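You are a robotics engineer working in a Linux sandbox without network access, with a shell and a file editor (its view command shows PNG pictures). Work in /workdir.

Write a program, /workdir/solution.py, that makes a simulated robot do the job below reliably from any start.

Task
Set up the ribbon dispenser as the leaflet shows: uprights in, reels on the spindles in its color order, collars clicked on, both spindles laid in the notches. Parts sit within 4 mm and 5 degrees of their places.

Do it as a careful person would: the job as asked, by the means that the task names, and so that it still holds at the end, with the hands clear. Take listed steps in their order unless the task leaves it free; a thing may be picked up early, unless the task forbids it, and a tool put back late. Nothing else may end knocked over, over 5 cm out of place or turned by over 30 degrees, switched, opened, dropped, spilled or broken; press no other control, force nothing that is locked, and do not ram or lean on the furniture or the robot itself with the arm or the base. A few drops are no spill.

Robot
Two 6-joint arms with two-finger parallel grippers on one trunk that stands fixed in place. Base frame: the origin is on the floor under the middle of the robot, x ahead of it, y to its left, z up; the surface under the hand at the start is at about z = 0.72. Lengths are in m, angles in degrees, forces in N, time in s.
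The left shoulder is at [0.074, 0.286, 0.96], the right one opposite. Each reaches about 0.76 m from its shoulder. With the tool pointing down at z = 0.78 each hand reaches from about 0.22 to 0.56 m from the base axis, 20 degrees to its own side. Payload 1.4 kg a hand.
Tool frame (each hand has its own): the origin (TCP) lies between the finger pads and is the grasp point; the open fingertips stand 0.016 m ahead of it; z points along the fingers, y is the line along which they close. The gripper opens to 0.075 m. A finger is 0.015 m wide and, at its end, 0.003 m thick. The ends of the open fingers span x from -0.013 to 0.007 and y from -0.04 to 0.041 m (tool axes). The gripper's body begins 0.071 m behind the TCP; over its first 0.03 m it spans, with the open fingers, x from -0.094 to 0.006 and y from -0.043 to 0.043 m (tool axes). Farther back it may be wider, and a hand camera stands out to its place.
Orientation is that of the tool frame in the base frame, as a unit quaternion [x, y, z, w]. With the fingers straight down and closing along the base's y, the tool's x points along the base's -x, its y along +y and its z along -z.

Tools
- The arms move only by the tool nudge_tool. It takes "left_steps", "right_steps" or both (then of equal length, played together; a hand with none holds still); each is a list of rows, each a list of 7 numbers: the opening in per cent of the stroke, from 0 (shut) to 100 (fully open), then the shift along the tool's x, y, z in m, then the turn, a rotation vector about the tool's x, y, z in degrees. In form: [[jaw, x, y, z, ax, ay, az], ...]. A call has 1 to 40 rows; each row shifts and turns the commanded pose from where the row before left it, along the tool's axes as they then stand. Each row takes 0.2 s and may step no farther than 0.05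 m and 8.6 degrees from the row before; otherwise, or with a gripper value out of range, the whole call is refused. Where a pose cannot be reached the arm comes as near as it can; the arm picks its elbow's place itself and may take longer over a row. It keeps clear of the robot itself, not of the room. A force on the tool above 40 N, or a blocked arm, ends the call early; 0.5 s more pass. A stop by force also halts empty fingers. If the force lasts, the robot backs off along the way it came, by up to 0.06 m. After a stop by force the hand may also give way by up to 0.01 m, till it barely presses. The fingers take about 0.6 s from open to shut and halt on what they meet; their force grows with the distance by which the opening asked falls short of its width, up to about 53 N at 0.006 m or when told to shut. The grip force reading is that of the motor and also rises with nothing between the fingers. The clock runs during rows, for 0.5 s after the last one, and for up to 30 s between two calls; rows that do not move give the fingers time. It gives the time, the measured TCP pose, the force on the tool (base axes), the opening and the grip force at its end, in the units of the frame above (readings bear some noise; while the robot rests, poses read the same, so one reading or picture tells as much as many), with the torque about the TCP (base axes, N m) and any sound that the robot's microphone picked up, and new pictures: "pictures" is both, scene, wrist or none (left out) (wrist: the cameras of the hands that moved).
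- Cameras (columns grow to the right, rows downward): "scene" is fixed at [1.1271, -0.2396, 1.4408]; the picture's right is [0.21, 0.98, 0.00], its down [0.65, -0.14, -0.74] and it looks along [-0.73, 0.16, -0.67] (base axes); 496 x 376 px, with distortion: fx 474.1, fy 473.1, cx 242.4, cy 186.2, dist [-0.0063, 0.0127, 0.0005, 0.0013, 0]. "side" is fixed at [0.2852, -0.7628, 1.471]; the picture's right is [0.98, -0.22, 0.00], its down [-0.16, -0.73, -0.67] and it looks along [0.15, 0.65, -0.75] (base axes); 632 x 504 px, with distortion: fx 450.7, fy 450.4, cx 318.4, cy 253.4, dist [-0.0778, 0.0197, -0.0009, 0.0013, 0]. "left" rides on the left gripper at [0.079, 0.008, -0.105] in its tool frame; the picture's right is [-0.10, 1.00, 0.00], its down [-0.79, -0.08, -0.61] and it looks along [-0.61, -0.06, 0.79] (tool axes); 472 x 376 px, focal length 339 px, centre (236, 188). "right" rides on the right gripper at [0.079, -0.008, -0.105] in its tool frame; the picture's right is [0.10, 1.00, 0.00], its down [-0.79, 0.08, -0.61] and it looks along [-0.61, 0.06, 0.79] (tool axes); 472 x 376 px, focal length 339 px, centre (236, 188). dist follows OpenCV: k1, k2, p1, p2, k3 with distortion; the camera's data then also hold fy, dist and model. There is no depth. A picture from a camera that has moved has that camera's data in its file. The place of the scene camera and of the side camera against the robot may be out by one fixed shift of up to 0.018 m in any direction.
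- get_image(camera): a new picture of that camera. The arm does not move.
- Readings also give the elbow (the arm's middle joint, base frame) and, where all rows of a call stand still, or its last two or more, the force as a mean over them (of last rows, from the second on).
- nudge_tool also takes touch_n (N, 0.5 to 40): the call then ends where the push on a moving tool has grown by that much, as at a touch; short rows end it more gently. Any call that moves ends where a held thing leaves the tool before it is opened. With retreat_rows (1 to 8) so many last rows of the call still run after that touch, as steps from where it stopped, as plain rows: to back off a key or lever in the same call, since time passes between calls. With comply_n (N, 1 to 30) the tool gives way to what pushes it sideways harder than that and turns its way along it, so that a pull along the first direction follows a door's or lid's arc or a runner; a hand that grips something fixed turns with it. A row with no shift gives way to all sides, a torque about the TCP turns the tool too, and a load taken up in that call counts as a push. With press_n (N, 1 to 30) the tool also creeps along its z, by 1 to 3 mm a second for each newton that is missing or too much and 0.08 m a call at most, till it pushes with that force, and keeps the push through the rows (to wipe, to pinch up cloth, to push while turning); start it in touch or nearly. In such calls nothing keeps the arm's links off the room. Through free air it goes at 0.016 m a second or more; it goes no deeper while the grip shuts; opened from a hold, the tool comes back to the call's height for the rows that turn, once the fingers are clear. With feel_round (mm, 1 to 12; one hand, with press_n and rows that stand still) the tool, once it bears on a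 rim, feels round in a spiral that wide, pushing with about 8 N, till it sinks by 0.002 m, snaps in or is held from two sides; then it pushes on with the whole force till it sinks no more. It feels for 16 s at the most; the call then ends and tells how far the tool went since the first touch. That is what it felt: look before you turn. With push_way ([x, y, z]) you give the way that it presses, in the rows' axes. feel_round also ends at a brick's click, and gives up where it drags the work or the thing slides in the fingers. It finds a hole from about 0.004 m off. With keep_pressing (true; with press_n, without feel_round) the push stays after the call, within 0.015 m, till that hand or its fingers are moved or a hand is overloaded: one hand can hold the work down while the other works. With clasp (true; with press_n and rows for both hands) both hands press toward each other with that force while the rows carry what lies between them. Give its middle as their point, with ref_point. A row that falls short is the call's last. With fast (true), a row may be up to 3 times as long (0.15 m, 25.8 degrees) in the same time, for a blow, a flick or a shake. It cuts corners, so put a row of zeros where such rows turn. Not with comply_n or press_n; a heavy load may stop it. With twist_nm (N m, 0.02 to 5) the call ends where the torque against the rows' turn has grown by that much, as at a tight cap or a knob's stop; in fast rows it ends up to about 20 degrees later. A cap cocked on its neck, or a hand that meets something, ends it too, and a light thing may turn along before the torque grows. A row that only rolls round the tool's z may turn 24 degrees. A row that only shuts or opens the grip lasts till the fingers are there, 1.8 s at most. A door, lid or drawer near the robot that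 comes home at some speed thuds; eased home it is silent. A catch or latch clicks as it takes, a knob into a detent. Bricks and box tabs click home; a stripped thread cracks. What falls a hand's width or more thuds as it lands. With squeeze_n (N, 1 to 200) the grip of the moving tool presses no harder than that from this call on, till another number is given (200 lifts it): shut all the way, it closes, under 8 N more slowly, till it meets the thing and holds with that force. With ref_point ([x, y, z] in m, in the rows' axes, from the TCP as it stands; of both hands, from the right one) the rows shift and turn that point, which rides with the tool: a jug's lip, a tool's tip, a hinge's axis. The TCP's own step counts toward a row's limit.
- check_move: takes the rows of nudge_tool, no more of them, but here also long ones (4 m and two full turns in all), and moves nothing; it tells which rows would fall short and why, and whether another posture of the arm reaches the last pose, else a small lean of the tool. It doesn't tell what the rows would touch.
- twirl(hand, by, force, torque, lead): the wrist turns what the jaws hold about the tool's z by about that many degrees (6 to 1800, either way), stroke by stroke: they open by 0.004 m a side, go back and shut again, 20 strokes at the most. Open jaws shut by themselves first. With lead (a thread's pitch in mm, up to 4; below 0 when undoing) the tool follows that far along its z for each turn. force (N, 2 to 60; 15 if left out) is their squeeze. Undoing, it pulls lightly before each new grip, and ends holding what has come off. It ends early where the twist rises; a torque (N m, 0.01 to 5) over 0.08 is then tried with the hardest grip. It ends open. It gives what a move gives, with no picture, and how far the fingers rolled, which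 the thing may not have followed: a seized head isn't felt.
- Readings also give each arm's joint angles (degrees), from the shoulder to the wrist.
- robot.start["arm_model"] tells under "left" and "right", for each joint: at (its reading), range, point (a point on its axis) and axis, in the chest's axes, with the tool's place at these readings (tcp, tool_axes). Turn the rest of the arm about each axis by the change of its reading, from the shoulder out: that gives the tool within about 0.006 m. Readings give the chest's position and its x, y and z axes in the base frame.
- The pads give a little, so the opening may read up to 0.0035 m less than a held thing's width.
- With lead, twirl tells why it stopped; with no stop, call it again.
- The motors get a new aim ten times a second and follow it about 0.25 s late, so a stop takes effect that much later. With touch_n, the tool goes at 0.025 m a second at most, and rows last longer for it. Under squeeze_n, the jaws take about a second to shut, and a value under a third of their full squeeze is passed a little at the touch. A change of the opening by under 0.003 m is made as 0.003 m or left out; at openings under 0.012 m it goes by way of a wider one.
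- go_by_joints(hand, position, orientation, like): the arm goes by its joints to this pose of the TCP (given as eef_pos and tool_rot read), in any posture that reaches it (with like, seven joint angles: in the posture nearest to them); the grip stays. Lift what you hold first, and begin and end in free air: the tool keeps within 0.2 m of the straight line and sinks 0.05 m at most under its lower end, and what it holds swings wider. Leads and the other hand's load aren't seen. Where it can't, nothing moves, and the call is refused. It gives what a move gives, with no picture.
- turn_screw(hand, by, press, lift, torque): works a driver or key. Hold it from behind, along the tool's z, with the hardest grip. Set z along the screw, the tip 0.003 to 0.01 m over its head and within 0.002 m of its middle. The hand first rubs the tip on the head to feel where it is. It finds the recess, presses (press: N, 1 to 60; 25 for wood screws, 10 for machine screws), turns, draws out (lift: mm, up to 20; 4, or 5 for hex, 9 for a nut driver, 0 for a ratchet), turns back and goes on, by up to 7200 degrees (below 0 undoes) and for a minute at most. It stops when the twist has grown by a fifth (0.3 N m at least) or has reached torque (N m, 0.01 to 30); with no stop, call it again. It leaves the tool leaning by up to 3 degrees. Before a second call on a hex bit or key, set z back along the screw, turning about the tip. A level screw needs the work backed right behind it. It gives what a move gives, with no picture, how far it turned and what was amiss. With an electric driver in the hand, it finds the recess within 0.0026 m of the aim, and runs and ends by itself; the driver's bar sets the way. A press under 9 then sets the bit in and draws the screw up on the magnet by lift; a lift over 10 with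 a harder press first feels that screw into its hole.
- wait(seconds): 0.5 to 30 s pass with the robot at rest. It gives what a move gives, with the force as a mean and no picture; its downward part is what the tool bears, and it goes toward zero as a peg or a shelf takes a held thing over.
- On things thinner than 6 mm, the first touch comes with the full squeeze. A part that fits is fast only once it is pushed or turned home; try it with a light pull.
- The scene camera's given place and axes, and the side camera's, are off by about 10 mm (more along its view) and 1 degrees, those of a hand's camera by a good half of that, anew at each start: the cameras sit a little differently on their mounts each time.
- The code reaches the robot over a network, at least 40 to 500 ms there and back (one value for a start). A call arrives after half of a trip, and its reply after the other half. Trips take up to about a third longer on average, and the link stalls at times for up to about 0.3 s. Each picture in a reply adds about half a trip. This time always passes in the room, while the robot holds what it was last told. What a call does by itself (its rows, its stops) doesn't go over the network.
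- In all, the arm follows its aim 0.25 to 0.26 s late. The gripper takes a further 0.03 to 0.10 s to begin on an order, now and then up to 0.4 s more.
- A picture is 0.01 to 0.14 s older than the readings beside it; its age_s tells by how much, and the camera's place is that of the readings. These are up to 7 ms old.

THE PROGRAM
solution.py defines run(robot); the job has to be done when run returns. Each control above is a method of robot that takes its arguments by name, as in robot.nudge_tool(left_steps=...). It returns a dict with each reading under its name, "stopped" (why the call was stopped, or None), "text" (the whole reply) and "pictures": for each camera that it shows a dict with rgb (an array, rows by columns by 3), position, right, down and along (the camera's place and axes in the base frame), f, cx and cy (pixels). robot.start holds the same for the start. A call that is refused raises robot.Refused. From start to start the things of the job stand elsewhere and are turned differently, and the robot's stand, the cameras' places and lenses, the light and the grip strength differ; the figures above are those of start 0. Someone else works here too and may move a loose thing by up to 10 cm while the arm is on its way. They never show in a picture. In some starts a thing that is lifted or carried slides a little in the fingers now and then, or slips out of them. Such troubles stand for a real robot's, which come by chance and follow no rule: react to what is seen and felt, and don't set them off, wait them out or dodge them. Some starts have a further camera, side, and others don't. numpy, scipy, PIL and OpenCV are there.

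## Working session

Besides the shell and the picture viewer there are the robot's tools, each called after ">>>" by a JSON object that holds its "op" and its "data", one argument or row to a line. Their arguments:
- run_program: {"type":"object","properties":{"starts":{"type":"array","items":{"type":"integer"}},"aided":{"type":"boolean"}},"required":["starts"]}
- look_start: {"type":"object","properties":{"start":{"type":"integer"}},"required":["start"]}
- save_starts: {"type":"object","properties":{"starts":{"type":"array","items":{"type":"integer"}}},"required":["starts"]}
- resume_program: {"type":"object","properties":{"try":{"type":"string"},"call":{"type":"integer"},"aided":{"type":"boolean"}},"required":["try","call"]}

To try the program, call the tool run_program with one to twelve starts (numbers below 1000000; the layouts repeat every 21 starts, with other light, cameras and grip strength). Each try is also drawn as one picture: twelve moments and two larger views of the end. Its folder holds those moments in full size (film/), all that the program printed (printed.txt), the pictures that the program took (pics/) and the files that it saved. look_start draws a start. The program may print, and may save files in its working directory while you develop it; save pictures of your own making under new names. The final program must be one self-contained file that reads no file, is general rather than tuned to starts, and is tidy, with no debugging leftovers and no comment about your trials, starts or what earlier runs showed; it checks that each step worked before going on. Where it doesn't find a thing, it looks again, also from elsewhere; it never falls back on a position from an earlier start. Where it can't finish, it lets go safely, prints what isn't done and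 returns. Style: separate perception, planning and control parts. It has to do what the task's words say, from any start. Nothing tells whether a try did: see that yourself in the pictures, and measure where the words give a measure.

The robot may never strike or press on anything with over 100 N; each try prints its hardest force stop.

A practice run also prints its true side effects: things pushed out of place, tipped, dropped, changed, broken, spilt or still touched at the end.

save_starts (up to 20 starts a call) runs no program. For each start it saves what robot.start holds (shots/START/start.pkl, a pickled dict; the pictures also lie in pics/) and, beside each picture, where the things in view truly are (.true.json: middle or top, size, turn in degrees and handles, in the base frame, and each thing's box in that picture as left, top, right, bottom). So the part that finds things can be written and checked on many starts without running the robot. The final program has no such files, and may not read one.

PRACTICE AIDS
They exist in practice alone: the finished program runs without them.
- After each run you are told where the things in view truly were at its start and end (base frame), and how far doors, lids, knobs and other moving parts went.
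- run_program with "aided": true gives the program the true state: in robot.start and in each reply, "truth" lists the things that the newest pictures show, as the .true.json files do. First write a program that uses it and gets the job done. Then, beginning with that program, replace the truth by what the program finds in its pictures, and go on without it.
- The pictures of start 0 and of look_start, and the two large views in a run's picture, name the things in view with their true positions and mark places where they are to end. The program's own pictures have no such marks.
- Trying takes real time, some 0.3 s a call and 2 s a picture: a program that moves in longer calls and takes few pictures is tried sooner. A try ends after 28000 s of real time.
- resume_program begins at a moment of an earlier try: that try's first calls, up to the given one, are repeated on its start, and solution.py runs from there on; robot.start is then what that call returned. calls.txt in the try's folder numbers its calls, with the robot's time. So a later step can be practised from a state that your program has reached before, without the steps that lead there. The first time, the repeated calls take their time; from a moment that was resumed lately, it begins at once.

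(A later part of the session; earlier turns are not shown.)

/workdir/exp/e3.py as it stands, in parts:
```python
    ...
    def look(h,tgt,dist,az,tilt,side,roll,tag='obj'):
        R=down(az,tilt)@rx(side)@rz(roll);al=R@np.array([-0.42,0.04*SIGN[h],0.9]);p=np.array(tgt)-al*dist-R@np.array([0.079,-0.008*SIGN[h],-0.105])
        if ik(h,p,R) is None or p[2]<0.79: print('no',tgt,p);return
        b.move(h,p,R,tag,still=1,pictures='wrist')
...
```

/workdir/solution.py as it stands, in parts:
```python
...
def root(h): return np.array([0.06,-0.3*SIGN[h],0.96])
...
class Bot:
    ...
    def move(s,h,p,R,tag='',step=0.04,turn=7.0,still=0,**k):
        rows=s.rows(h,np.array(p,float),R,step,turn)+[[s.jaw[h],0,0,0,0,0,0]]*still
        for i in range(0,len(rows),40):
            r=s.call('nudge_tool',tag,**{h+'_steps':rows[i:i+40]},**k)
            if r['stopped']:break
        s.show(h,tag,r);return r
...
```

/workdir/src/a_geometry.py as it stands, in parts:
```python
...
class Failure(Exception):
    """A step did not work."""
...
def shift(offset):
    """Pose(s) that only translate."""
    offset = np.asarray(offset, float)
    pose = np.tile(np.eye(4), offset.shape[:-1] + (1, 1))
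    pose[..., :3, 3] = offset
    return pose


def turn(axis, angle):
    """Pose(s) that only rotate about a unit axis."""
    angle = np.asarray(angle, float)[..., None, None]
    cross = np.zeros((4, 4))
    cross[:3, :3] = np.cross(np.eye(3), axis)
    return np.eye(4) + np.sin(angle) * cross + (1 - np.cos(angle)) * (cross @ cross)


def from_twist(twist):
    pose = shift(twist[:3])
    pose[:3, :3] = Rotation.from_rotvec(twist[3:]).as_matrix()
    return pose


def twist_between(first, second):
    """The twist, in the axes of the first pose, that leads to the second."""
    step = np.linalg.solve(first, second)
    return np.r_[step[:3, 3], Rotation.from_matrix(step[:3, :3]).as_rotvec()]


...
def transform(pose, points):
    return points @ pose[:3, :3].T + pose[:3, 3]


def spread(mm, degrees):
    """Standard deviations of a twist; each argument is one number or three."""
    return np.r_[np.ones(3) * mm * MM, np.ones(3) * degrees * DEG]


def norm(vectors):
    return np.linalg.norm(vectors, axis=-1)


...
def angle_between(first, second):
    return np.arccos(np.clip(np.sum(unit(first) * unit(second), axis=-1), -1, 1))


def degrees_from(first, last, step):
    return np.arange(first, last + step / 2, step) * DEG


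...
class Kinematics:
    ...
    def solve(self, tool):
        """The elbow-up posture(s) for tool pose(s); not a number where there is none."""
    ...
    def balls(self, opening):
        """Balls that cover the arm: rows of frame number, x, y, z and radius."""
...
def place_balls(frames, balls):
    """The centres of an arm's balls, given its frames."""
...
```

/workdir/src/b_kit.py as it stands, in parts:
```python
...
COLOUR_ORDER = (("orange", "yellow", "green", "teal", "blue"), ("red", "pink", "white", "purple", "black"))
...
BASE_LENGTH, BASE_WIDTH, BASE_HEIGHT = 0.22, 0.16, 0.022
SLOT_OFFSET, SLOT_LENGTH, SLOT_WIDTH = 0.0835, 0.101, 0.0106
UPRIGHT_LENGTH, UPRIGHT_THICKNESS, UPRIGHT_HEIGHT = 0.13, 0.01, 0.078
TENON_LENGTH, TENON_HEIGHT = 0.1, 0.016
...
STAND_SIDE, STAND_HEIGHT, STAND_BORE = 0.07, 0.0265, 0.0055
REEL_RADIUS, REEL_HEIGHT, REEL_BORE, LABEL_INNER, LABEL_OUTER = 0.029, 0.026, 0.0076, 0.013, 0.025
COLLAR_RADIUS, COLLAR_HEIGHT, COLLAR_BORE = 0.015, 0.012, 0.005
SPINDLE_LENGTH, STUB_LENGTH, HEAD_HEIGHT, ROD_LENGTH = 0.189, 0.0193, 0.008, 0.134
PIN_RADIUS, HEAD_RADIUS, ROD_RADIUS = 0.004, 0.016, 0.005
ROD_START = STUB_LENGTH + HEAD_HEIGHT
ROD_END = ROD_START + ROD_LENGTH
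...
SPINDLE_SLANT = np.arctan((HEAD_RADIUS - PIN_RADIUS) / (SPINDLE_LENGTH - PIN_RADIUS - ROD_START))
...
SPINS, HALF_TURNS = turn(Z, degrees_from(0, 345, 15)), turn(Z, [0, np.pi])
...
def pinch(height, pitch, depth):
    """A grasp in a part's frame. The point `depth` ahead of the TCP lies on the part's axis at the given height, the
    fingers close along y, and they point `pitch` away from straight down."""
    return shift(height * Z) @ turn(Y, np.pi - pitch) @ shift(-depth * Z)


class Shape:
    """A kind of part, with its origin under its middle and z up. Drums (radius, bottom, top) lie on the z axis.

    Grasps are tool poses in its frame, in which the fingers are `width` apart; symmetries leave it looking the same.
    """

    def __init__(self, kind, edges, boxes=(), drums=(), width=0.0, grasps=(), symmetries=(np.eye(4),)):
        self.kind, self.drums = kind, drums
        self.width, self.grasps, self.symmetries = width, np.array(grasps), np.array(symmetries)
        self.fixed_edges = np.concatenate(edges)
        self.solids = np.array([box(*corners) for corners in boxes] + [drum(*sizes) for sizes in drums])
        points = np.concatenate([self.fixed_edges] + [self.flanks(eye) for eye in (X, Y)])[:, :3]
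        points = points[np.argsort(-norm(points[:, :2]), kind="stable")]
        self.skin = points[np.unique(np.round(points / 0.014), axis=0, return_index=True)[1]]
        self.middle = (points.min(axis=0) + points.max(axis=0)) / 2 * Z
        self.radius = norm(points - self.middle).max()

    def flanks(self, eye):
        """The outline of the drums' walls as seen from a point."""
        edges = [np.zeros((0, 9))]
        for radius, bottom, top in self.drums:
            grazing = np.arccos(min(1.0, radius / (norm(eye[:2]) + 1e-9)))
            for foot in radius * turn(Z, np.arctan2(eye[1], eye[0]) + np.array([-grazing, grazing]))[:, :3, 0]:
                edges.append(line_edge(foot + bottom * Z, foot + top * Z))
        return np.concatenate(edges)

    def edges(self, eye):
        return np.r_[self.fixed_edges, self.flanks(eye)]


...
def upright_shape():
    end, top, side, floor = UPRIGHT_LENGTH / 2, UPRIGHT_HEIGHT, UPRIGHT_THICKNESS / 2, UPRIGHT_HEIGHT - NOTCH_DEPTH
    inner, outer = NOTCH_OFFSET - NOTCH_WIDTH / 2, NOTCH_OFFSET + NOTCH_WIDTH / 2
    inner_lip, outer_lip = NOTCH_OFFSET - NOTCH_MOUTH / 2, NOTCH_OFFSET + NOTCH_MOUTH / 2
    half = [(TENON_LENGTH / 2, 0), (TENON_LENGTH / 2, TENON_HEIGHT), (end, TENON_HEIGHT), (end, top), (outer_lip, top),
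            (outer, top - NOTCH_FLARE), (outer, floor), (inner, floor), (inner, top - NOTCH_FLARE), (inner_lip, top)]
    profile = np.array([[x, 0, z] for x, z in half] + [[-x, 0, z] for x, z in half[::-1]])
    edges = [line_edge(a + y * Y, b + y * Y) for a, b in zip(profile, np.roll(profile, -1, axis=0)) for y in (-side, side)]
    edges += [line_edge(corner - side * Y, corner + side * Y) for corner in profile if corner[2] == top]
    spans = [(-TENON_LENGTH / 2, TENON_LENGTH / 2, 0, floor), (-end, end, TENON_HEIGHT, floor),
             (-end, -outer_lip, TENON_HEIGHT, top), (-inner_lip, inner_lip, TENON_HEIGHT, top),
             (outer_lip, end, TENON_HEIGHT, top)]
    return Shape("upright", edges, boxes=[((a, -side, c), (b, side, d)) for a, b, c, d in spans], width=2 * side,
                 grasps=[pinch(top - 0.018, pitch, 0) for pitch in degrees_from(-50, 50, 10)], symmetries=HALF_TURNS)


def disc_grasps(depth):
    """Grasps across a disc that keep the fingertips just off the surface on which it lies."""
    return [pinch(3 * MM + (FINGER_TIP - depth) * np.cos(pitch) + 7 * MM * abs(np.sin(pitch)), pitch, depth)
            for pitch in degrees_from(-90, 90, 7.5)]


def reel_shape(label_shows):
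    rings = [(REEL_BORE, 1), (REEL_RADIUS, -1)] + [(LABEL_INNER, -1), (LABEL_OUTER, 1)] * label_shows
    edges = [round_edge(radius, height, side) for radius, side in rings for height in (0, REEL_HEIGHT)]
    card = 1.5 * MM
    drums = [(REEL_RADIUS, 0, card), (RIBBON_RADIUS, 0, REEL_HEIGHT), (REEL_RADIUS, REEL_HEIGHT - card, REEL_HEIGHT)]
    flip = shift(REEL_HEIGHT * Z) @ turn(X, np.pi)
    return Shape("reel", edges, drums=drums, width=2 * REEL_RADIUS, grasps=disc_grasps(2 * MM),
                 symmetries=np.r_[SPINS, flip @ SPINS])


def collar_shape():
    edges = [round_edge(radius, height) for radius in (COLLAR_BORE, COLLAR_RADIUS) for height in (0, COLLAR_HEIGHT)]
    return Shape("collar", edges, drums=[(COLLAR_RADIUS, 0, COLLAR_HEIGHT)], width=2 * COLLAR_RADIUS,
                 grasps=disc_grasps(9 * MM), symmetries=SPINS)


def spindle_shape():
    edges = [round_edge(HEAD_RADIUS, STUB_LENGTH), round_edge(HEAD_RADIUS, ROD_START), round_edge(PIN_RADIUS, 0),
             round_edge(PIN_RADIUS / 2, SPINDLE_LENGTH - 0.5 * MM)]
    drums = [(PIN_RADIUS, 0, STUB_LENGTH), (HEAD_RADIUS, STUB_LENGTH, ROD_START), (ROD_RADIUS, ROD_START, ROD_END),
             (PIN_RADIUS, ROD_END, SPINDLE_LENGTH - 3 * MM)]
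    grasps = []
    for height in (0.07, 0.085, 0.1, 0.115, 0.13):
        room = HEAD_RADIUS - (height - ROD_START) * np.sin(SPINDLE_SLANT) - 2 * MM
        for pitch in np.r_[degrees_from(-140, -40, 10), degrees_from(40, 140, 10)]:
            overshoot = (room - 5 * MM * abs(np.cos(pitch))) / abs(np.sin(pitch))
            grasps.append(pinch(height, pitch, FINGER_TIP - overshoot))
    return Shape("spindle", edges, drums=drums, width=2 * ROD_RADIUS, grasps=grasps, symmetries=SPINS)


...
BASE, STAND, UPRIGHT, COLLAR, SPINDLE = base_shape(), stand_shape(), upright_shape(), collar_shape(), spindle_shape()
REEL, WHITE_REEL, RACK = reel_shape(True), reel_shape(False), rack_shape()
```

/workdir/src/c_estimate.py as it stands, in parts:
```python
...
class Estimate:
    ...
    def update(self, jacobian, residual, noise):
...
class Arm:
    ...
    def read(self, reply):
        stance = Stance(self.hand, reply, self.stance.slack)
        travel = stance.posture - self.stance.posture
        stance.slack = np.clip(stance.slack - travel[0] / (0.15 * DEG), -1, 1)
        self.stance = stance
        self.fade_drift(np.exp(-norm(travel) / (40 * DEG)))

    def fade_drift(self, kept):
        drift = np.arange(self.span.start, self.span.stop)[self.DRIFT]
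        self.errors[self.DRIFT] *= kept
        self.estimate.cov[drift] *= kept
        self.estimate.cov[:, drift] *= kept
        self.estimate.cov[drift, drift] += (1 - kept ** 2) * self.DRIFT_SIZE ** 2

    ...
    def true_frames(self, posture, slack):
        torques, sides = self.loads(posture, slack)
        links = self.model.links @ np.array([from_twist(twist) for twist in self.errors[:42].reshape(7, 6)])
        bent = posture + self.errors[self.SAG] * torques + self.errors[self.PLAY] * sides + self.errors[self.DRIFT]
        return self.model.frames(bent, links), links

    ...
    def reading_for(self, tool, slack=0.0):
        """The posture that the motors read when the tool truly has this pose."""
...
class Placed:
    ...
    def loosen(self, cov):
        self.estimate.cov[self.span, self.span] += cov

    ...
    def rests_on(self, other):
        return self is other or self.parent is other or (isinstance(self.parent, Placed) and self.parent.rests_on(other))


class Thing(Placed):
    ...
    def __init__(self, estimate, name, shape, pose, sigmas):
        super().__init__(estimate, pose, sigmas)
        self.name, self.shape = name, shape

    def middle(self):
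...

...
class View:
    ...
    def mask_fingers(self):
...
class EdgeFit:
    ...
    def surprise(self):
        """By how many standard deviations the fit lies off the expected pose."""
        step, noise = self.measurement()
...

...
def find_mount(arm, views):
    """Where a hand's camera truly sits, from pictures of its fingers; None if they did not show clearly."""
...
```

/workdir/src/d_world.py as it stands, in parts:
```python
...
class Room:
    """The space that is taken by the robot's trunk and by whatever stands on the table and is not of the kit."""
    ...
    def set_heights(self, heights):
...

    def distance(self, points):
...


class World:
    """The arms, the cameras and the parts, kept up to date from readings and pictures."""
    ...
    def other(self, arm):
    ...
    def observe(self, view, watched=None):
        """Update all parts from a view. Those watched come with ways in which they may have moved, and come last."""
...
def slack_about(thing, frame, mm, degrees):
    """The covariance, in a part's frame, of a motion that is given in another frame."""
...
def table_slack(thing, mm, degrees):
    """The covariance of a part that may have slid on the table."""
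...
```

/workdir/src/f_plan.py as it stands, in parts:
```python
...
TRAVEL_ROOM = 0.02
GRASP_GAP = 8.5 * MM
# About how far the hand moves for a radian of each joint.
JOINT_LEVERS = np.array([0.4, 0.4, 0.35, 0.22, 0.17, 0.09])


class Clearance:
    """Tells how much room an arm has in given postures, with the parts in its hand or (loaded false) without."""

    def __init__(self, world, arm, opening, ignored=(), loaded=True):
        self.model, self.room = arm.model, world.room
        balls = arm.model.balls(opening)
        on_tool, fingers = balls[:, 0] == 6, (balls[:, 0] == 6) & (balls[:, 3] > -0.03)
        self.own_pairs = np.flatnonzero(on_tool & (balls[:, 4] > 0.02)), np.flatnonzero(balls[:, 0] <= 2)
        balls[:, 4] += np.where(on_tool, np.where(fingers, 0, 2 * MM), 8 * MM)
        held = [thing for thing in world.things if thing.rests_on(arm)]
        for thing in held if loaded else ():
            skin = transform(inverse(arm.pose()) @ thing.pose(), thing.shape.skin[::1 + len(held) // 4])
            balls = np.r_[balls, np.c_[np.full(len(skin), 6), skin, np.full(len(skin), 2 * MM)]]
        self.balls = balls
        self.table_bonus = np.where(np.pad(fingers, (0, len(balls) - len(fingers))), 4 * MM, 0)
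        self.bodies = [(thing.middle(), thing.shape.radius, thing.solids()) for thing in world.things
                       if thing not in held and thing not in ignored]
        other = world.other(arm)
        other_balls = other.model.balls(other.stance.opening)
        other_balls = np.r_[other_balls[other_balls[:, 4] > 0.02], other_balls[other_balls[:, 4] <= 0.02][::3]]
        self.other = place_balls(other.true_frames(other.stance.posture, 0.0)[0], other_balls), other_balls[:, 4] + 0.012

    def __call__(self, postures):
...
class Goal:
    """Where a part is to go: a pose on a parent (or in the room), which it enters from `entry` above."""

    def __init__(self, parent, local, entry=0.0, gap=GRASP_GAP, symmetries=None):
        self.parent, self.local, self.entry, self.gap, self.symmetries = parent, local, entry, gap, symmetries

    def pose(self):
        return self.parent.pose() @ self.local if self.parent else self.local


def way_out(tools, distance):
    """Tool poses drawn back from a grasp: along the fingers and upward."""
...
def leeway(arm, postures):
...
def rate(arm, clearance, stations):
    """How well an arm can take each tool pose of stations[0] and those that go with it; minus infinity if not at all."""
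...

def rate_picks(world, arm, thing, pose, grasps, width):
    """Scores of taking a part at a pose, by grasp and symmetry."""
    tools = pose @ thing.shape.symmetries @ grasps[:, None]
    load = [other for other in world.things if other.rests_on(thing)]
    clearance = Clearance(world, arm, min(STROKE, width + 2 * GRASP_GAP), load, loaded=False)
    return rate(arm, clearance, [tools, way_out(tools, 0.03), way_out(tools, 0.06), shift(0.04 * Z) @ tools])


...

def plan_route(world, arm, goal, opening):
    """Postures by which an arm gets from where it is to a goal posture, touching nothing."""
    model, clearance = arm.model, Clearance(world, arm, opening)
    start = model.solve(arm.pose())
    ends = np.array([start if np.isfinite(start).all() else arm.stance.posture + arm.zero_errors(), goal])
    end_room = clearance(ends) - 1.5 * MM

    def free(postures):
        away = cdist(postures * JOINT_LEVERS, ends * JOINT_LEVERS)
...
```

```bash
cd /workdir && python3 - <<'E'
s=open('src/b_kit.py').read()
s=s.replace('''class Shape:
    """A kind of part, with its origin under its middle and z up. Drums (radius, bottom, top) lie on the z axis.

    Grasps are tool poses in its frame, in which the fingers are `width` apart; symmetries leave it looking the same.
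    """

    def __init__(self, kind, edges, boxes=(), drums=(), width=0.0, grasps=(), symmetries=(np.eye(4),)):
        self.kind, self.drums = kind, drums
        self.width, self.grasps, self.symmetries = width, np.array(grasps), np.array(symmetries)
''','''class Grip:
    """How a part is held: how wide it is between the fingers, how hard it is squeezed, and the grasps to choose from."""

    def __init__(self, width, squeeze, grasps):
        self.width, self.squeeze, self.grasps = width, squeeze, np.array(grasps)

    def opening(self, gap):
        return min(STROKE, self.width + 2 * gap)


class Shape:
    """A kind of part, with its origin under its middle and z up. Drums (radius, bottom, top) lie on the z axis;
    symmetries are the motions that leave it looking the same."""

    def __init__(self, kind, edges, boxes=(), drums=(), grip=None, symmetries=(np.eye(4),)):
        self.kind, self.drums, self.grip, self.symmetries = kind, drums, grip, np.array(symmetries)
''')
s=s.replace('''    return Shape("upright", edges, boxes=[((a, -side, c), (b, side, d)) for a, b, c, d in spans], width=2 * side,
                 grasps=[pinch(top - 0.018, pitch, 0) for pitch in degrees_from(-50, 50, 10)], symmetries=HALF_TURNS)''',
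'''    grip = Grip(UPRIGHT_THICKNESS, 200, [pinch(top - 0.018, pitch, 0) for pitch in degrees_from(-50, 50, 10)])
    return Shape("upright", edges, [((a, -side, c), (b, side, d)) for a, b, c, d in spans], (), grip, HALF_TURNS)''')
s=s.replace('''Shape("reel", edges, drums=drums, width=2 * REEL_RADIUS, grasps=disc_grasps(2 * MM),
                 symmetries=np.r_[SPINS, flip @ SPINS])''','''Shape("reel", edges, (), drums, Grip(2 * REEL_RADIUS, 25, disc_grasps(2 * MM)), np.r_[SPINS, flip @ SPINS])''')
s=s.replace('''    return Shape("collar", edges, drums=[(COLLAR_RADIUS, 0, COLLAR_HEIGHT)], width=2 * COLLAR_RADIUS,
                 grasps=disc_grasps(9 * MM), symmetries=SPINS)''','''    grip = Grip(2 * COLLAR_RADIUS, 200, disc_grasps(9 * MM))
    return Shape("collar", edges, (), [(COLLAR_RADIUS, 0, COLLAR_HEIGHT)], grip, SPINS)''')
s=s.replace('''Shape("spindle", edges, drums=drums, width=2 * ROD_RADIUS, grasps=grasps, symmetries=SPINS)''','''Shape("spindle", edges, (), drums, Grip(2 * ROD_RADIUS, 200, grasps), SPINS)''')
s=s.rstrip()+'''
# A full spindle is carried by its middle reel.
FULL_SPINDLE_GRIP = Grip(2 * REEL_RADIUS, 35, [pinch(ROD_START + 2.5 * REEL_HEIGHT, sign * pitch, 2 * MM)
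                                               for sign in (1, -1) for pitch in degrees_from(50, 110, 10)])


'''
open('src/b_kit.py','w').write(s)
s=open('src/c_estimate.py').read()
s=s.replace("self.name, self.shape = name, shape","self.name, self.shape, self.grip = name, shape, shape.grip")
open('src/c_estimate.py','w').write(s)
s=open('src/f_plan.py').read()
a=s.index('def rate_picks');b=s.index('def plan_route')
s=s[:a]+'''def rate_grasps(world, arm, thing, goal, grasps):
    """Scores of holding a part at a goal, to take it from there or to put it there, by grasp and symmetry."""
    tools = goal.pose() @ thing.shape.symmetries @ grasps[:, None]
    load = [other for other in world.things if other.rests_on(thing)]
    clearance = Clearance(world, arm, thing.grip.opening(goal.gap), load, alone=True)
    return rate(arm, clearance, [tools, way_out(tools, 0.03), way_out(tools, 0.06), shift((goal.entry + 0.02) * Z) @ tools])


class Move:
    """One carry of a part: by which arm, in which grasp, turned by which symmetry, and to which goal."""

    def __init__(self, score=-np.inf, arm=None, grasp=None, symmetry=None, goal=None):
        self.score, self.arm, self.grasp, self.symmetry, self.goal = score, arm, grasp, symmetry, goal


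def best_carry(world, thing, known, goal):
    """The best carry between a goal and the place whose scores (by arm, grasp and symmetry) are known."""
    best = Move()
    for arm, scores in known.items():
        usable = np.flatnonzero(scores.max(axis=1) > best.score)
        if len(usable):
            ends = rate_grasps(world, arm, thing, goal, thing.grip.grasps[usable]).max(axis=1)
            totals = scores[usable] + ends[:, None]
            grasp, symmetry = np.unravel_index(totals.argmax(), totals.shape)
            if totals.max() > best.score:
                best = Move(totals.max(), arm, thing.grip.grasps[usable[grasp]], thing.shape.symmetries[symmetry], goal)
    return best


def plan_move(world, thing, goal, stopovers):
    """The next carry that brings a part toward a goal: straight there, or to a stopover where it is grasped anew."""
    here = Goal(None, thing.pose(), entry=0.02)
    starts = {arm: rate_grasps(world, arm, thing, here, thing.grip.grasps) for arm in world.arms}
    best = best_carry(world, thing, {arm: scores + goal.liking for arm, scores in starts.items()}, goal)
    if best.score > GOOD_ENOUGH or not any(np.isfinite(scores).any() for scores in starts.values()):
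        return best
    ends = {arm: rate_grasps(world, arm, thing, goal, thing.grip.grasps) + goal.liking for arm in world.arms}
    ceiling = sum(max(scores.max() for scores in side.values()) for side in (starts, ends)) + GOOD_ENOUGH
    for stopover in stopovers:
        if best.score > ceiling - 0.15:
            break
        first = best_carry(world, thing, starts, stopover)
        if first.score + GOOD_ENOUGH > best.score:
            first.score += best_carry(world, thing, ends, stopover).score + GOOD_ENOUGH
            best = max(best, first, key=lambda move: move.score)
    return best


def lying_pose(shape, point, yaw):
    """The pose of a part that lies on the table with its middle over a point."""
    pose = shift([point[0], point[1], TABLE]) @ turn(Z, yaw)
    if shape is SPINDLE:
        height = HEAD_RADIUS * np.cos(SPINDLE_SLANT) - (shape.middle[2] - ROD_START) * np.sin(SPINDLE_SLANT)
        return pose @ shift(height * Z) @ turn(Y, np.pi / 2 + SPINDLE_SLANT) @ shift(-shape.middle)
    return pose


def table_room(world, ignored):
    """For each cell of the table, how far it is from the nearest part and from where the table is not bare."""
    cells = world.room.points[:, :, 0]
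    room = ndimage.distance_transform_edt(world.room.bare) * Room.CELL
    for thing in world.things:
        if not thing.rests_on(ignored):
            solids = thing.solids()
            level = np.dstack([cells[..., :2], np.full(cells.shape[:2], thing.middle()[2]), np.ones(cells.shape[:2])])
            room = np.minimum(room, np.einsum("xyk,sfk->xysf", level, solids).max(axis=3).min(axis=2))
    return room


def free_places(world, thing):
    """Free places on the table where a part can be set down, those that both arms reach well first."""
    cells, room = world.room.points[:, :, 0], table_room(world, thing)
    reaches = np.array([norm(cells[..., :2] - arm.model.root[:2]) for arm in world.arms])
    merit = 3 * np.minimum(room, thing.shape.radius + 0.02) - np.abs(reaches - 0.4).max(axis=0)
    merit[(room < thing.grip.width / 2 + 0.012) | (cells[..., 0] < 0.24)] = -np.inf
    for _ in range(14):
        point = cells[np.unravel_index(merit.argmax(), merit.shape)]
        if not np.isfinite(merit.max()):
            return
        merit[norm(cells - point) < 0.05] = -np.inf
        for yaw in degrees_from(0, 330, 30) if thing.shape is SPINDLE else [0.0]:
            pose = lying_pose(thing.shape, point, yaw)
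            outline = (transform(pose, thing.shape.skin) - Room.CORNER)[:, :2] / Room.CELL
            if ndimage.map_coordinates(room, outline.T, order=1).min() > 0.01:
                yield Goal(None, pose, entry=0.01)


'''+s[b:]
s=s.replace('''def __init__(self, parent, local, entry=0.0, gap=GRASP_GAP, symmetries=None):
        self.parent, self.local, self.entry, self.gap, self.symmetries = parent, local, entry, gap, symmetries''','''def __init__(self, parent, local, entry=0.0, gap=GRASP_GAP, liking=0.0):
        self.parent, self.local, self.entry, self.gap = parent, local, entry, gap
        self.liking = np.reshape(liking, (-1, 1))''')
s=s.replace('''which it enters from `entry` above."""''','''which it enters from `entry` above.

    There the fingers open by `gap` a side; liking is added to the score of each of the part's grasps.
    """''')
s=s.replace('''"""Tells how much room an arm has in given postures, with the parts in its hand or (loaded false) without."""''','''"""Tells how much room an arm has in given postures; alone, neither its load nor the other arm counts."""''')
s=s.replace("ignored=(), loaded=True","ignored=(), alone=False").replace("for thing in held if loaded else ():","for thing in () if alone else held:")
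s=s.replace('''        self.other = place_balls(other.true_frames(other.stance.posture, 0.0)[0], other_balls), other_balls[:, 4] + 0.012
''','''        other_frames, _ = other.true_frames(PARKED if alone else other.stance.posture, 0.0)
        self.other = place_balls(other_frames, other_balls), other_balls[:, 4] + 0.012
''')
s=s.replace("GRASP_GAP = 8.5 * MM\n","GRASP_GAP = 8.5 * MM\nGOOD_ENOUGH = -0.6\nPARKED = np.array([-12, -12, 88, 72, 90, 0]) * DEG\n")
open('src/f_plan.py','w').write(s)
E
cat > src/g_control.py <<'E'
# ======================================================================================================================
# Control
# ======================================================================================================================

class Stopped(Failure):
    """The robot ended a move early."""


class Hand:
    """Drives one arm and its gripper. Poses are true ones; trim is what the command adds to them against friction."""

    STIFFNESS = np.array([100, 100, 100, 50, 20, 20])

    def __init__(self, robot, world, arm):
        self.robot, self.world, self.arm = robot, world, arm
        self.command, self.opening, self.trim = arm.stance.tool, STROKE, np.eye(4)
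        self.heard = ""

    def send(self, poses, look=False, **options):
        """Command one pose a row, as the motors would read it; returns the hand camera's view if it is to look."""
        rows = []
        for pose in poses + poses[-1:] * look:
            step, self.command = twist_between(self.command, pose), pose
            rows.append([100 * self.opening / STROKE] + (step / spread(1 / MM, 1)).tolist())
        for first in range(0, len(rows), 40):
            pictures = "wrist" if look and first + 40 >= len(rows) else "none"
            reply = self.robot.nudge_tool(**{self.arm.hand + "_steps": rows[first:first + 40]}, pictures=pictures, **options)
            views = self.world.read(reply)
            self.heard += reply["text"] if "click" in reply["text"] else ""
            if reply["stopped"] or "out of reach" in reply["text"]:
                self.command, self.trim = self.arm.stance.tool, np.eye(4)
                raise Stopped(reply["stopped"] or "a pose was out of reach")
        return views[0] if look else None

    def follow(self, path, step, look):
        """Go along a dense path of poses, gently off and on, by at most `step` a row."""
        turned = np.arccos(np.clip((np.sum(path[1:, :3, :3] * path[:-1, :3, :3], axis=(1, 2)) - 1) / 2, -1, 1))
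        effort = np.maximum(norm(np.diff(path[:, :3, 3], axis=0)), turned * 0.27) / step
        effort = np.r_[0, np.cumsum(effort + 1e-9)]
        count = np.arange(int(effort[-1]) + (3 if effort[-1] > 1 else 1)) + 1
        speeds = np.minimum(np.minimum(count / 2, count[::-1] / 3), 1)
        poses = []
        for place in np.interp(np.cumsum(speeds) / speeds.sum() * effort[-1], effort, np.arange(len(path))):
            index = min(int(place), len(path) - 2)
            poses.append(path[index] @ from_twist((place - index) * twist_between(path[index], path[index + 1])))
        return self.send(poses, look)

    def travel(self, tool, opening=None, look=False):
        """Go to a pose by a way that touches nothing."""
        model, opening = self.arm.model, self.opening if opening is None else opening
        route = plan_route(self.world, self.arm, self.posture_for(tool), max(opening, self.arm.stance.opening))
        postures = np.concatenate([np.linspace(a, b, 30) for a, b in zip(route, route[1:])])
        first = np.nan_to_num(model.solve(self.command) - route[0])
        postures += np.linspace(first, self.arm.reading_for(tool) - route[-1], len(postures))
        self.opening, self.trim = opening, np.eye(4)
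        return self.follow(np.r_[[self.command], model.tool(postures)], 0.03, look)

    def posture_for(self, tool):
        posture = self.arm.model.solve(tool)
        if leeway(self.arm, posture) < -4 * DEG:
            raise Failure(f"the {self.arm.hand} hand does not reach")
        return posture

    def command_for(self, tool, force=None):
        """The command that holds the tool at a pose while it pushes with a force."""
        self.posture_for(tool @ self.trim)
        posture = self.arm.reading_for(tool @ self.trim, self.arm.stance.slack)
        if force is not None:
            frames = self.arm.model.frames(posture)
            axes = np.einsum("jab,jb->ja", frames[:6, :3, :3], self.arm.model.axes)
            posture = posture + np.cross(axes, frames[6, :3, 3] - frames[:6, :3, 3]) @ force / self.STIFFNESS
        return self.arm.model.tool(posture)

    def glide(self, tool, step=0.012, look=False, force=None):
        """Go straight to a pose."""
        return self.follow(np.array([self.command, self.command_for(tool, force)]), step, look)

    def learn(self, tool, point):
        """Trim the command by what a point of the tool lacks of its place in a pose; returns how much that was."""
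        lever = shift(point)
        error = twist_between(self.arm.pose() @ lever, tool @ lever)
        trim = twist_between(lever, self.trim @ lever) + error * [0.85, 0.85, 0.85, 0.5, 0.5, 0.5]
        self.trim = lever @ from_twist(np.clip(trim, -spread(10, 2), spread(10, 2))) @ inverse(lever)
        return norm(error[:3])

    def settle(self, tool, point=0 * Z, tolerance=1 * MM, tries=4):
        """Go straight to a pose, and correct till a point of the tool is in its place."""
        for _ in range(tries):
            self.glide(tool)
            if self.learn(tool, point) < tolerance:
                return

    def set_opening(self, opening, squeeze=200, look=False):
        self.opening = opening
        return self.send([self.command] * 2, look, squeeze_n=squeeze)

    def park(self):
        if norm((self.arm.stance.posture - PARKED) * JOINT_LEVERS) > 0.04:
            self.travel(self.arm.model.tool(PARKED))


E
cat > src/h_job.py <<'E'
# ======================================================================================================================
# Handling parts
# ======================================================================================================================

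class Worker:
    """Looks at parts, picks them up and puts them in place."""

    def __init__(self, robot):
        self.robot, self.world = robot, World(robot.start)
        self.hands = {arm: Hand(robot, self.world, arm) for arm in self.world.arms}

    def picture(self, camera):
        return self.world.read(self.robot.get_image(camera=camera))[0]

    def slacks(self, thing):
        """The ways in which a part may have moved unseen, from the lesser to the greater."""
        if thing.parent in self.hands:
            return [slack_about(thing, thing.parent.pose(), [mm, 0.2, mm], [0.5, 1.5 * mm, 0.5]) for mm in (1.5, 5)]
        if thing.parent:
            return [np.diag(np.square(size * thing.sigmas)) for size in (1, 3)]
        return [table_slack(thing, 3, 2), table_slack(thing, 12, 8)]

    def watch(self, view, *things):
        """Update the world from a view; tells for each of the given parts whether it showed."""
        seen = self.world.observe(view, {thing: self.slacks(thing) for thing in things})
        return [seen[thing] for thing in things]

    def pick(self, thing, move):
        arm, grip = move.arm, thing.grip
        hand = self.hands[arm]

        def tool():
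            return thing.pose() @ move.symmetry @ move.grasp

        self.hands[self.world.other(arm)].park()
        chain = [thing.parent, thing] if thing.parent else [thing]
        sightings = [self.watch(hand.travel(way_out(tool(), 0.06), grip.opening(GRASP_GAP), look=True), *chain)[-1]]
        sightings.append(self.watch(hand.glide(way_out(tool(), 0.03), look=True), *chain)[-1])
        if True not in sightings:
            print(f"the {thing.name} is not where it was")
        hand.learn(way_out(tool(), 0.03), 0 * Z)
        hand.settle(way_out(tool(), 0.008), tries=1)
        hand.settle(tool(), tries=3)
        hand.set_opening(0.0, grip.squeeze)
        if abs(arm.stance.opening - grip.width + 1.5 * MM) > 4 * MM:
            raise Failure(f"the fingers did not close on the {thing.name}")
        offset = twist_between(arm.pose(), tool()) * [1, 0, 1, 0, 1, 0]
        thing.place(from_twist(offset) @ inverse(move.grasp), spread(0.3, 0.4), arm)
        thing.loosen(slack_about(thing, arm.pose(), [0.8, 0, 0.8], [0, 1, 0]))
        self.watch(hand.glide(shift(0.04 * Z) @ arm.pose(), 0.008, look=True), thing)

    def present(self, thing, goal, lead):
        """Carry a held part to just over its goal. Returns the tool's pose as a function of the part's height."""
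        arm, hand = thing.parent, self.hands[thing.parent]
        scores = rate_grasps(self.world, arm, thing, goal, inverse(thing.local)[None])[0]
        if not np.isfinite(scores.max()):
            raise Failure(f"the {thing.name} cannot be put in its place as it is held")
        symmetry = thing.shape.symmetries[scores.argmax()]

        def tool(height):
            return shift(height * Z) @ goal.pose() @ symmetry @ inverse(thing.local)

        chain = [thing]
        parent = goal.parent
        while parent:
            chain.insert(0, parent)
            parent = parent.parent
        self.watch(hand.travel(tool(goal.entry + 0.02), look=True), *chain)
        return tool, chain

    def release(self, thing, goal, sigmas):
        arm, hand = thing.parent, self.hands[thing.parent]
        hand.set_opening(thing.grip.opening(goal.gap))
        thing.place(goal.local, sigmas, goal.parent)
        return hand.glide(way_out(arm.pose(), 0.06), look=True)


E
cat > src/dev.py <<'E'


# ---- dev hooks ----
import pickle, time, traceback, os
np.set_printoptions(precision=1, suppress=True, linewidth=200)
LOG = open(os.environ.get('DEVLOG', 'dev.txt'), 'w', buffering=1)
def log(*a): print(*a, file=LOG)
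class Spy:
    def __init__(s, robot):
        s.r = robot; s.start = robot.start; s.Refused = robot.Refused; s.n = 0; s.truth = robot.start.get('truth'); s.t0 = time.time(); s.spent = 0
        s.f = open(os.environ.get('DEVPKL', 'calls.pkl'), 'wb'); s.dump('start', {}, robot.start)
    def dump(s, name, k, r):
        r = dict(r); r['pictures'] = {c: dict(p, rgb=cv2.imencode('.png', p['rgb'], [cv2.IMWRITE_PNG_COMPRESSION, 1])[1]) for c, p in (r.get('pictures') or {}).items()}
        pickle.dump((name, k, r), s.f); s.f.flush()
    def __getattr__(s, name):
        def call(**k):
            t = time.time(); r = getattr(s.r, name)(**k); s.spent += time.time() - t; s.n += 1; s.dump(name, k, r); s.truth = r.get('truth', s.truth)
            h = k.get('hand') or ('left' if 'left_steps' in k else 'right')
            if 'clock' in r:
                known = ('left', 'right', 'chest', 'clock', 'truth')
                extra = [l for l in r['text'].split('\n') if l and not l.startswith(known)]
                log('#%d' % s.n, 't%.0f' % r['clock'], h[0], name[:2], len(k.get(h + '_steps', ())), np.array(r[h + '_eef_pos']) * 1e3, 'F', np.array(r[h + '_ft_force']), 'w%.1f' % (r[h + '_width'] * 1e3), 'g%.0f' % r[h + '_grip_force'], 'PIC' if r.get('pictures') else '', *[e[:200] for e in extra])
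            else: log('#%d' % s.n, name, k)
            return r
        return call
SPY = None
def wrap(cls, name, after=None, before=None):
    f = getattr(cls, name) if cls else globals()[name]
    def g(*a, **k):
        if before: before(*a, **k)
        t = time.time(); r = f(*a, **k)
        if after: after(r, time.time() - t, *a, **k)
        return r
    if cls: setattr(cls, name, g)
    else: globals()[name] = g
FITS = []; OVER = open(os.environ.get('DEVFIT', 'fits.pkl'), 'wb')
wrap(World, 'fit', lambda r, dt, *a: FITS.append(r[0]))
def true_error(thing):
    c = [t for t in SPY.truth or [] if t['name'].endswith(thing.shape.kind)]
    if not c: return ''
    t = min(c, key=lambda t: norm(t['centre'] - thing.middle())); d = (thing.middle() - t['centre']) * 1e3
    return 'err%s tilt%d/%.0f' % (d, t['tilt'], angle_between(thing.pose()[:3, 2], Z) / DEG) if norm(d) < 40 else ''
def _tb(w, view, thing, *a): FITS.clear(); thing._was = thing.middle(), thing.pose()
def _ta(r, dt, w, view, thing, slacks=()):
    if r is None: return
    f = max(FITS, key=lambda f: f.share)
    pickle.dump((getattr(view, 'n', -1), getattr(view, 'cam', ''), thing.name, r, f.pixels), OVER); OVER.flush()
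    mv = (thing.middle() - thing._was[0]) * 1e3
    if len(slacks) != 1 or not r or norm(mv) > 2: log('    see', thing.name, r, ' '.join('%.2f(%.1f)' % (f.share, f.surprise()) for f in FITS), 'n%d' % f.amount, 'moved', mv, '%.1fd' % (angle_between(thing.pose()[:3, 2], thing._was[1][:3, 2]) / DEG), true_error(thing))
wrap(World, 'track', _ta, _tb)
def _rd(r, dt, w, reply):
    for v, c in zip(r, reply.get('pictures') or {}): v.n, v.cam = SPY.n, c
wrap(World, 'read', _rd)
def pitch_of(g): return np.arctan2(g[0, 2], -g[2, 2]) / DEG
wrap(None, 'plan_move', lambda m, dt, w, thing, goal, *a: log('  PLAN', thing.name, 'at', thing.middle() * 1e3, '%.2f' % m.score, '%.1fs' % dt, *((m.arm.hand, 'pitch %.0f' % pitch_of(m.grasp), 'h%.0f' % (m.grasp[2, 3] * 1e3), 'direct' if m.goal is goal else m.goal.pose()[:3, 3] * 1e3) if m.arm else ())))
wrap(None, 'plan_route', lambda r, dt, *a: log('  route', len(r), '%.1fs' % dt, r[-1] / DEG) if dt > 1 or len(r) > 4 else 0)
wrap(Hand, 'learn', None, lambda h, tool, p: log('      lack', (transform(tool, p) - transform(h.arm.pose(), p)) * 1e3))
def print(*a, file=None, _p=print):
    _p(*a, file=file)
    if file is None: _p('PRINT', *a, file=LOG)
_run = globals().get('run')
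def run(robot):
    global SPY
    SPY = Spy(robot)
    try: (globals().get('main') or _run)(SPY)
    except Exception: log(traceback.format_exc()); print('CRASH', traceback.format_exc()[-300:])
    log('END calls', SPY.n, 'real %.0f' % (time.time() - SPY.t0), 'in calls %.0f' % SPY.spent)
E
cat > build.sh <<'E'
#!/bin/bash
# build.sh [final | extra files...]
cd /workdir
if [ "$1" = final ]; then cat src/[a-j]_*.py | sed -e :a -e '/^\n*$/{$d;N;ba' -e '}' > solution.py; else cat src/[a-j]_*.py src/dev.py "$@" > solution.py; fi
python3 -m py_compile solution.py && wc -l solution.py
E
chmod +x build.sh
cat > exp/init.py <<'E'
def tpose(t): return shift(t['centre'])@turn(Z,t['yaw']*DEG)@turn(X,t['tilt']*DEG)@shift(-t['size'][2]/2*Z)
def init(robot):
    w=Worker(robot);W=w.world
    views=W.read(robot.start)
    for a in W.arms:
        h=w.hands[a]
        r=robot.go_by_joints(hand=a.hand,position=robot.start[a.hand+'_eef_pos'],orientation=robot.start[a.hand+'_tool_rot'],like=robot.start[a.hand+'_joint angles']);W.read(r)
    names=iter(COLOUR_ORDER[1]+COLOUR_ORDER[0]);SH={'base':BASE,'upright':UPRIGHT,'spindle':SPINDLE,'reel':REEL,'collar':COLLAR}
    T={}
    for t in robot.start['truth']:
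        k=t['name'].split()[-1];n=next(names) if k=='reel' else k+str(len(W.all(k)))
        T[n]=W.add(n,WHITE_REEL if n=='white' else SH[k],tpose(t),spread(.3,.2));T[n].loosen(table_slack(T[n],.3,.3))
    for i,x in enumerate((.425,.545)):T['stand%d'%i]=W.add('stand%d'%i,STAND,shift([x,.245,TABLE]),spread([1,1,.2],[.1,.1,1]))
    T['collar1']=W.add('collar1',COLLAR,shift([.375,.03,TABLE]),spread([10,10,.2],.1))
    W.add('rack',RACK,shift((T['upright0'].middle()+T['upright1'].middle())/2*[1,1,0]+TABLE*Z)@turn(Z,-92*DEG),spread(.1,.1))
    P=W.room.points[:,:,0];W.room.bare=(P[...,0]>.22)&(P[...,0]<.68)&(abs(P[...,1])<.3)
    W.room.set_heights(.25*(((P[...,0]>.72)&(abs(P[...,1])<.3))|((P[...,0]>.36)&(P[...,1]<-.31))))
    for a in W.arms:
        h=w.hands[a];w.hands[W.other(a)].park()
        for q in ([35,10,85,75,90,20],[20,25,70,70,70,-40],[10,0,100,70,110,60]): views.append(h.travel(a.model.tool(np.array(q)*DEG),look=True))
        a.mount=find_mount(a,[v for v in views if v.camera is a])
    for v in views:
        if v.stance: v.open[3:-3,3:-3]=1;v.mask_fingers();v.camera.fade_drift(.2)
        W.observe(v)
    return w,W,T
E
cat > exp/e5.py <<'E'
def insert(w,thing,goal,force,lead=0*Z):
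    arm=thing.parent;hand=w.hands[arm]
    tool,chain=w.present(thing,goal,lead)
    point=lambda:transform(thing.local,lead)
    height=lambda:(transform(thing.pose(),lead)-transform(goal.pose(),lead))*1e3
    w.watch(hand.glide(tool(goal.entry+.008),look=True),*chain);hand.learn(tool(goal.entry+.008),point())
    hand.settle(tool(goal.entry+.005),point(),tries=1);hand.settle(tool(goal.entry+.003),point(),.5*MM,3)
    hand.glide(tool(goal.entry-.006),.003);log('  HEIGHT',height())
    for r in (1,2,3,4):
        if height()[2]<goal.entry*1e3-3.5:break
        hand.send([hand.command_for(shift(r*MM*turn(Z,a)[:3,0])@tool(goal.entry-.006)) for a in degrees_from(0,360,30)]);log('  HEIGHT ring',r,height())
    hand.glide(tool(0),.004);log('  HEIGHT',height())
    for f in force:
        hand.glide(tool(0),.004,force=-f*Z);log('  HEIGHT f',f,height(),'dq',(arm.model.solve(hand.command)-arm.stance.posture)/DEG,'turn',twist_between(tool(0),arm.pose())[3:]/DEG)
    w.watch(hand.glide(tool(0),.004,look=True),*chain);log('  HEIGHT',height())
    return chain
def fetch(w,thing,goal):
    for _ in range(3):
        m=plan_move(w.world,thing,goal,free_places(w.world,thing));w.pick(thing,m)
        if m.goal is goal:return
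        tool,ch=w.present(thing,m.goal,0*Z);h=w.hands[m.arm];h.settle(tool(.006),tries=1);h.glide(tool(-.001),.004)
        v=w.release(thing,m.goal,spread(.2,.2));thing.loosen(table_slack(thing,2,2));w.watch(v,thing)
def main(robot):
    w,W,T=init(robot);base=T['base0']
    for u,s in ((T['upright1'],1),(T['upright0'],-1)):
        g=Goal(base,shift([s*SLOT_OFFSET,0,BASE_HEIGHT-TENON_HEIGHT])@turn(Z,np.pi/2),TENON_HEIGHT)
        fetch(w,u,g);ch=insert(w,u,g,(5,10,20));w.watch(w.release(u,g,spread(.5,1)),*ch)
    sp=T['spindle0'];st=T['stand0'];g=Goal(st,shift((STAND_HEIGHT-STUB_LENGTH)*Z),STUB_LENGTH)
    fetch(w,sp,g);ch=insert(w,sp,g,(4,));w.watch(w.release(sp,g,spread(.5,.5)),*ch)
    for i,c in enumerate(COLOUR_ORDER[0]):
        r=T[c];g=Goal(sp,shift((SPINDLE_LENGTH-.04)*Z),.04,liking=[-((pitch_of(x)-40)/50)**2 for x in r.grip.grasps])
        fetch(w,r,g);tool,ch=w.present(r,g,0*Z);h=w.hands[r.parent];h.settle(tool(.046),tries=2);h.glide(tool(-.02),.008)
        g.local=shift((ROD_START+i*REEL_HEIGHT)*Z);w.watch(w.release(r,g,spread([1.5,1.5,.5],.5)),*ch)
    c=T['collar0'];g=Goal(sp,shift((ROD_END-0*COLLAR_HEIGHT-.003)*Z),SPINDLE_LENGTH-ROD_END+.003)
    fetch(w,c,g);ch=insert(w,c,g,(5,10,15,20,25));w.watch(w.release(c,g,spread([.5,.5,2],1)),*ch)
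E
./build.sh exp/init.py exp/e5.py
```

```text
1469 solution.py
```

>>> {"op": "run_program", "data": {
  "starts": [3],
  "aided": true
}}

```text
start 3: the program ran to its end; ended at 2 s after 2 calls; force stops 0; side effects: none; picture: runs/008_start3/film.png
truly, at the start (base frame, m): ribbon dispenser base middle [0.5, 0.03, 0.731], turned -90.0 degrees; notched upright middle [0.277, 0.314, 0.765], turned -92.0 degrees; notched upright middle [0.321, 0.313, 0.765], turned -92.0 degrees; ribbon spindle middle [0.553, 0.369, 0.731], turned 87.0 degrees; satin reel middle [0.289, 0.024, 0.733], turned -151.0 degrees; satin reel middle [0.435, -0.131, 0.733], turned 175.0 degrees; satin reel middle [0.656, 0.055, 0.733], turned -73.0 degrees; satin reel middle [0.299, -0.074, 0.733], turned -17.0 degrees; satin reel middle [0.654, -0.192, 0.733], turned 176.0 degrees; ribbon spindle middle [0.653, 0.198, 0.731], turned 17.0 degrees; satin reel middle [0.651, -0.051, 0.733], turned 142.0 degrees; satin reel middle [0.284, -0.367, 0.733], turned 157.0 degrees; satin reel middle [0.41, -0.228, 0.733], turned -19.0 degrees; satin reel middle [0.339, 0.178, 0.733], turned 173.0 degrees; satin reel middle [0.262, -0.192, 0.733], turned -111.0 degrees; spindle collar middle [0.331, -0.221, 0.726], turned -101.0 degrees
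truly, at the end (base frame, m): ribbon dispenser base middle [0.5, 0.03, 0.731], turned -90.0 degrees; notched upright middle [0.277, 0.314, 0.765], turned -92.0 degrees; notched upright middle [0.321, 0.313, 0.765], turned -92.0 degrees; ribbon spindle middle [0.553, 0.369, 0.731], turned 87.0 degrees; satin reel middle [0.289, 0.024, 0.733], turned -151.0 degrees; satin reel middle [0.435, -0.131, 0.733], turned 175.0 degrees; satin reel middle [0.656, 0.055, 0.733], turned -73.0 degrees; satin reel middle [0.299, -0.074, 0.733], turned -17.0 degrees; satin reel middle [0.654, -0.192, 0.733], turned 176.0 degrees; ribbon spindle middle [0.653, 0.198, 0.731], turned 17.0 degrees; satin reel middle [0.651, -0.051, 0.733], turned 142.0 degrees; satin reel middle [0.284, -0.367, 0.733], turned 157.0 degrees; satin reel middle [0.41, -0.228, 0.733], turned -19.0 degrees; satin reel middle [0.339, 0.178, 0.733], turned 173.0 degrees; satin reel middle [0.262, -0.192, 0.733], turned -111.0 degrees; spindle collar middle [0.331, -0.221, 0.726], turned -101.0 degrees
CRASH ning, self.arm.stance.opening))
  File "solution.py", line 1373, in g
    t = time.time(); r = f(*a, **k)
                         ~^^^^^^^^^
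  File "solution.py", line 1135, in plan_route
    raise Failure(f"the {arm.hand} arm finds no free way")
<run_path>.Failure: the right arm finds no free way
```

```bash
cd /workdir && cat > tools/fake.py <<'E'
"""fake.py RUN [N]: runs solution.py on recorded replies (first N), then on ideal kinematics with blank pictures"""
import os;os.environ['OPENBLAS_NUM_THREADS']='1'
import sys,pickle,cv2,numpy as np,runpy
from scipy.spatial.transform import Rotation
def calls(run,decode=True):
    f=open(run+'/calls.pkl','rb')
    while 1:
        try:n,k,r=pickle.load(f)
        except Exception:return
        if decode:
            for p in r['pictures'].values():p['rgb']=cv2.imdecode(p['rgb'],1)
        yield n,k,r
class End(BaseException):pass
class Fake:
    class Refused(Exception):pass
    def __init__(s,run,G,n=1e9,stop=False):
        s.it=calls(run);s.start=next(s.it)[2];s.last=dict(s.start);s.G=G;s.left=n;s.stop=stop
        s.cmd={h:G['Stance'](h,s.start,0).tool for h in G['HANDS']};s.k={h:G['Kinematics'](h,s.start) for h in G['HANDS']}
    def __getattr__(s,name):
        def call(**k):
            G=s.G;hs=[h for h in G['HANDS'] if h+'_steps' in k]
            for h in hs:
                for r in k[h+'_steps']:
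                    assert np.linalg.norm(r[1:4])<=.05 and np.linalg.norm(r[4:])<=8.6 and 0<=r[0]<=100,r
                    s.cmd[h]=s.cmd[h]@G['from_twist'](np.r_[r[1:4],np.radians(r[4:])])
            s.left-=1;c=next(s.it,None) if s.left>=0 else None
            if c and c[0]==name and set(c[1])==set(k) and c[1].get('pictures')==k.get('pictures') and c[1].get('camera')==k.get('camera'): s.last.update(c[2]);return c[2]
            if s.left>=0: G['log']('=== REPLAY ENDS')
            if s.stop: raise End
            s.left=-1;r=dict(s.last,stopped=None,text='',pictures={})
            for h in hs:
                T=s.cmd[h];r[h+'_eef_pos']=list(T[:3,3]);r[h+'_tool_rot']=list(Rotation.from_matrix(T[:3,:3]).as_quat());r[h+'_joint angles']=list(np.insert(np.degrees(s.k[h].solve(T)),2,0))
                j=k[h+'_steps'][-1][0]
                if j>0:r[h+'_width']=j*.00075
                elif 'squeeze_n' in k:r[h+'_width']=max(0,r[h+'_width']-.018)
            for c in hs if k.get('pictures')=='wrist' else [k['camera']] if 'camera' in k else []: r['pictures'][c]=dict(s.start['pictures'][c],rgb=s.start['pictures'][c]['rgb']*(s.__dict__.get('real',0)))
            s.last=r;return r
        return call
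def load():
    os.makedirs('/tmp/fk',exist_ok=True);os.chdir('/tmp/fk');G={'__name__':'sol'};exec(compile(open('/workdir/solution.py').read(),'/workdir/solution.py','exec'),G);return G
if __name__=='__main__':
    run=os.path.abspath(sys.argv[1]);G=load();f=Fake(run,G,int(sys.argv[2]) if len(sys.argv)>2 else 1e9,bool(os.environ.get('STOP')))
    try:G['run'](f)
    except End:pass
E
sed -i 's/((P\[...,0\]>.36)&(P\[...,1\]<-.31))/((P[...,0]>.42)\&(P[...,1]<-.33))/' exp/init.py; ./build.sh exp/init.py exp/e5.py; time python3 tools/fake.py runs/008_start3; grep -v -e '^#' -e lack -e see /tmp/fk/dev.txt | tail -60
```

```text
1469 solution.py
CRASH arm.stance.opening))
  File "/workdir/solution.py", line 1373, in g
    t = time.time(); r = f(*a, **k)
                         ~^^^^^^^^^
  File "/workdir/solution.py", line 1135, in plan_route
    raise Failure(f"the {arm.hand} arm finds no free way")
sol.Failure: the right arm finds no free way

Traceback (most recent call last):
  File "/workdir/solution.py", line 1407, in run
    try: (globals().get('main') or _run)(SPY)
         ~~~~~~~~~~~~~~~~~~~~~~~~~~~~~~~^^^^^
  File "/workdir/solution.py", line 1458, in main
    w,W,T=init(robot);base=T['base0']
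          ~~~~^^^^^^^
  File "/workdir/solution.py", line 1428, in init
    h=w.hands[a];w.hands[W.other(a)].park()
                 ~~~~~~~~~~~~~~~~~~~~~~~~^^
  File "/workdir/solution.py", line 1263, in park
    self.travel(self.arm.model.tool(PARKED))
    ~~~~~~~~~~~^^^^^^^^^^^^^^^^^^^^^^^^^^^^^
  File "/workdir/solution.py", line 1215, in travel
    route = plan_route(self.world, self.arm, self.posture_for(tool), max(opening, self.arm.stance.opening))
  File "/workdir/solution.py", line 1373, in g
    t = time.time(); r = f(*a, **k)
                         ~^^^^^^^^^
  File "/workdir/solution.py", line 1135, in plan_route
    raise Failure(f"the {arm.hand} arm finds no free way")
sol.Failure: the right arm finds no free way

PRINT CRASH arm.stance.opening))
  File "/workdir/solution.py", line 1373, in g
    t = time.time(); r = f(*a, **k)
                         ~^^^^^^^^^
  File "/workdir/solution.py", line 1135, in plan_route
    raise Failure(f"the {arm.hand} arm finds no free way")
sol.Failure: the right arm finds no free way

END calls 2 real 1 in calls 0
real	0m1.027s
user	0m0.842s
sys	0m0.181s
```

```bash
cd /workdir/tools && cat > t10.py <<'E'
from dv import *
from fake import calls
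st=next(calls('/workdir/runs/008_start3'))[2];W=World(st);a=W.arms[1];c=Clearance(W,a,.075)
print(a.stance.posture/DEG,a.stance.tool[:3,3],a.model.tool(PARKED)[:3,3],c(np.linspace(a.stance.posture,PARKED,8))*1e3)
C=place_balls(a.model.frames(PARKED),c.balls);d=W.room.distance(C)-c.balls[:,4];print(c.balls[d<.025],d[d<.025])
E
python3 t10.py; wc -l ../src/*
```

```text
[-29.6   5.   93.8  80.7  91.2 -29.4] [ 0.27 -0.45  1.  ] [ 0.33 -0.36  1.11] [-30.23 -30.06 -30.   -30.05 -30.2  -30.47 -30.84 -31.31]
[[1.   0.   0.   0.06 0.05]
 [1.   0.   0.   0.11 0.05]] [-0.03  0.02]
  199 ../src/a_geometry.py
  187 ../src/b_kit.py
  404 ../src/c_estimate.py
  123 ../src/d_world.py
   67 ../src/dev.py
  251 ../src/f_plan.py
  101 ../src/g_control.py
   77 ../src/h_job.py
 1409 total
```

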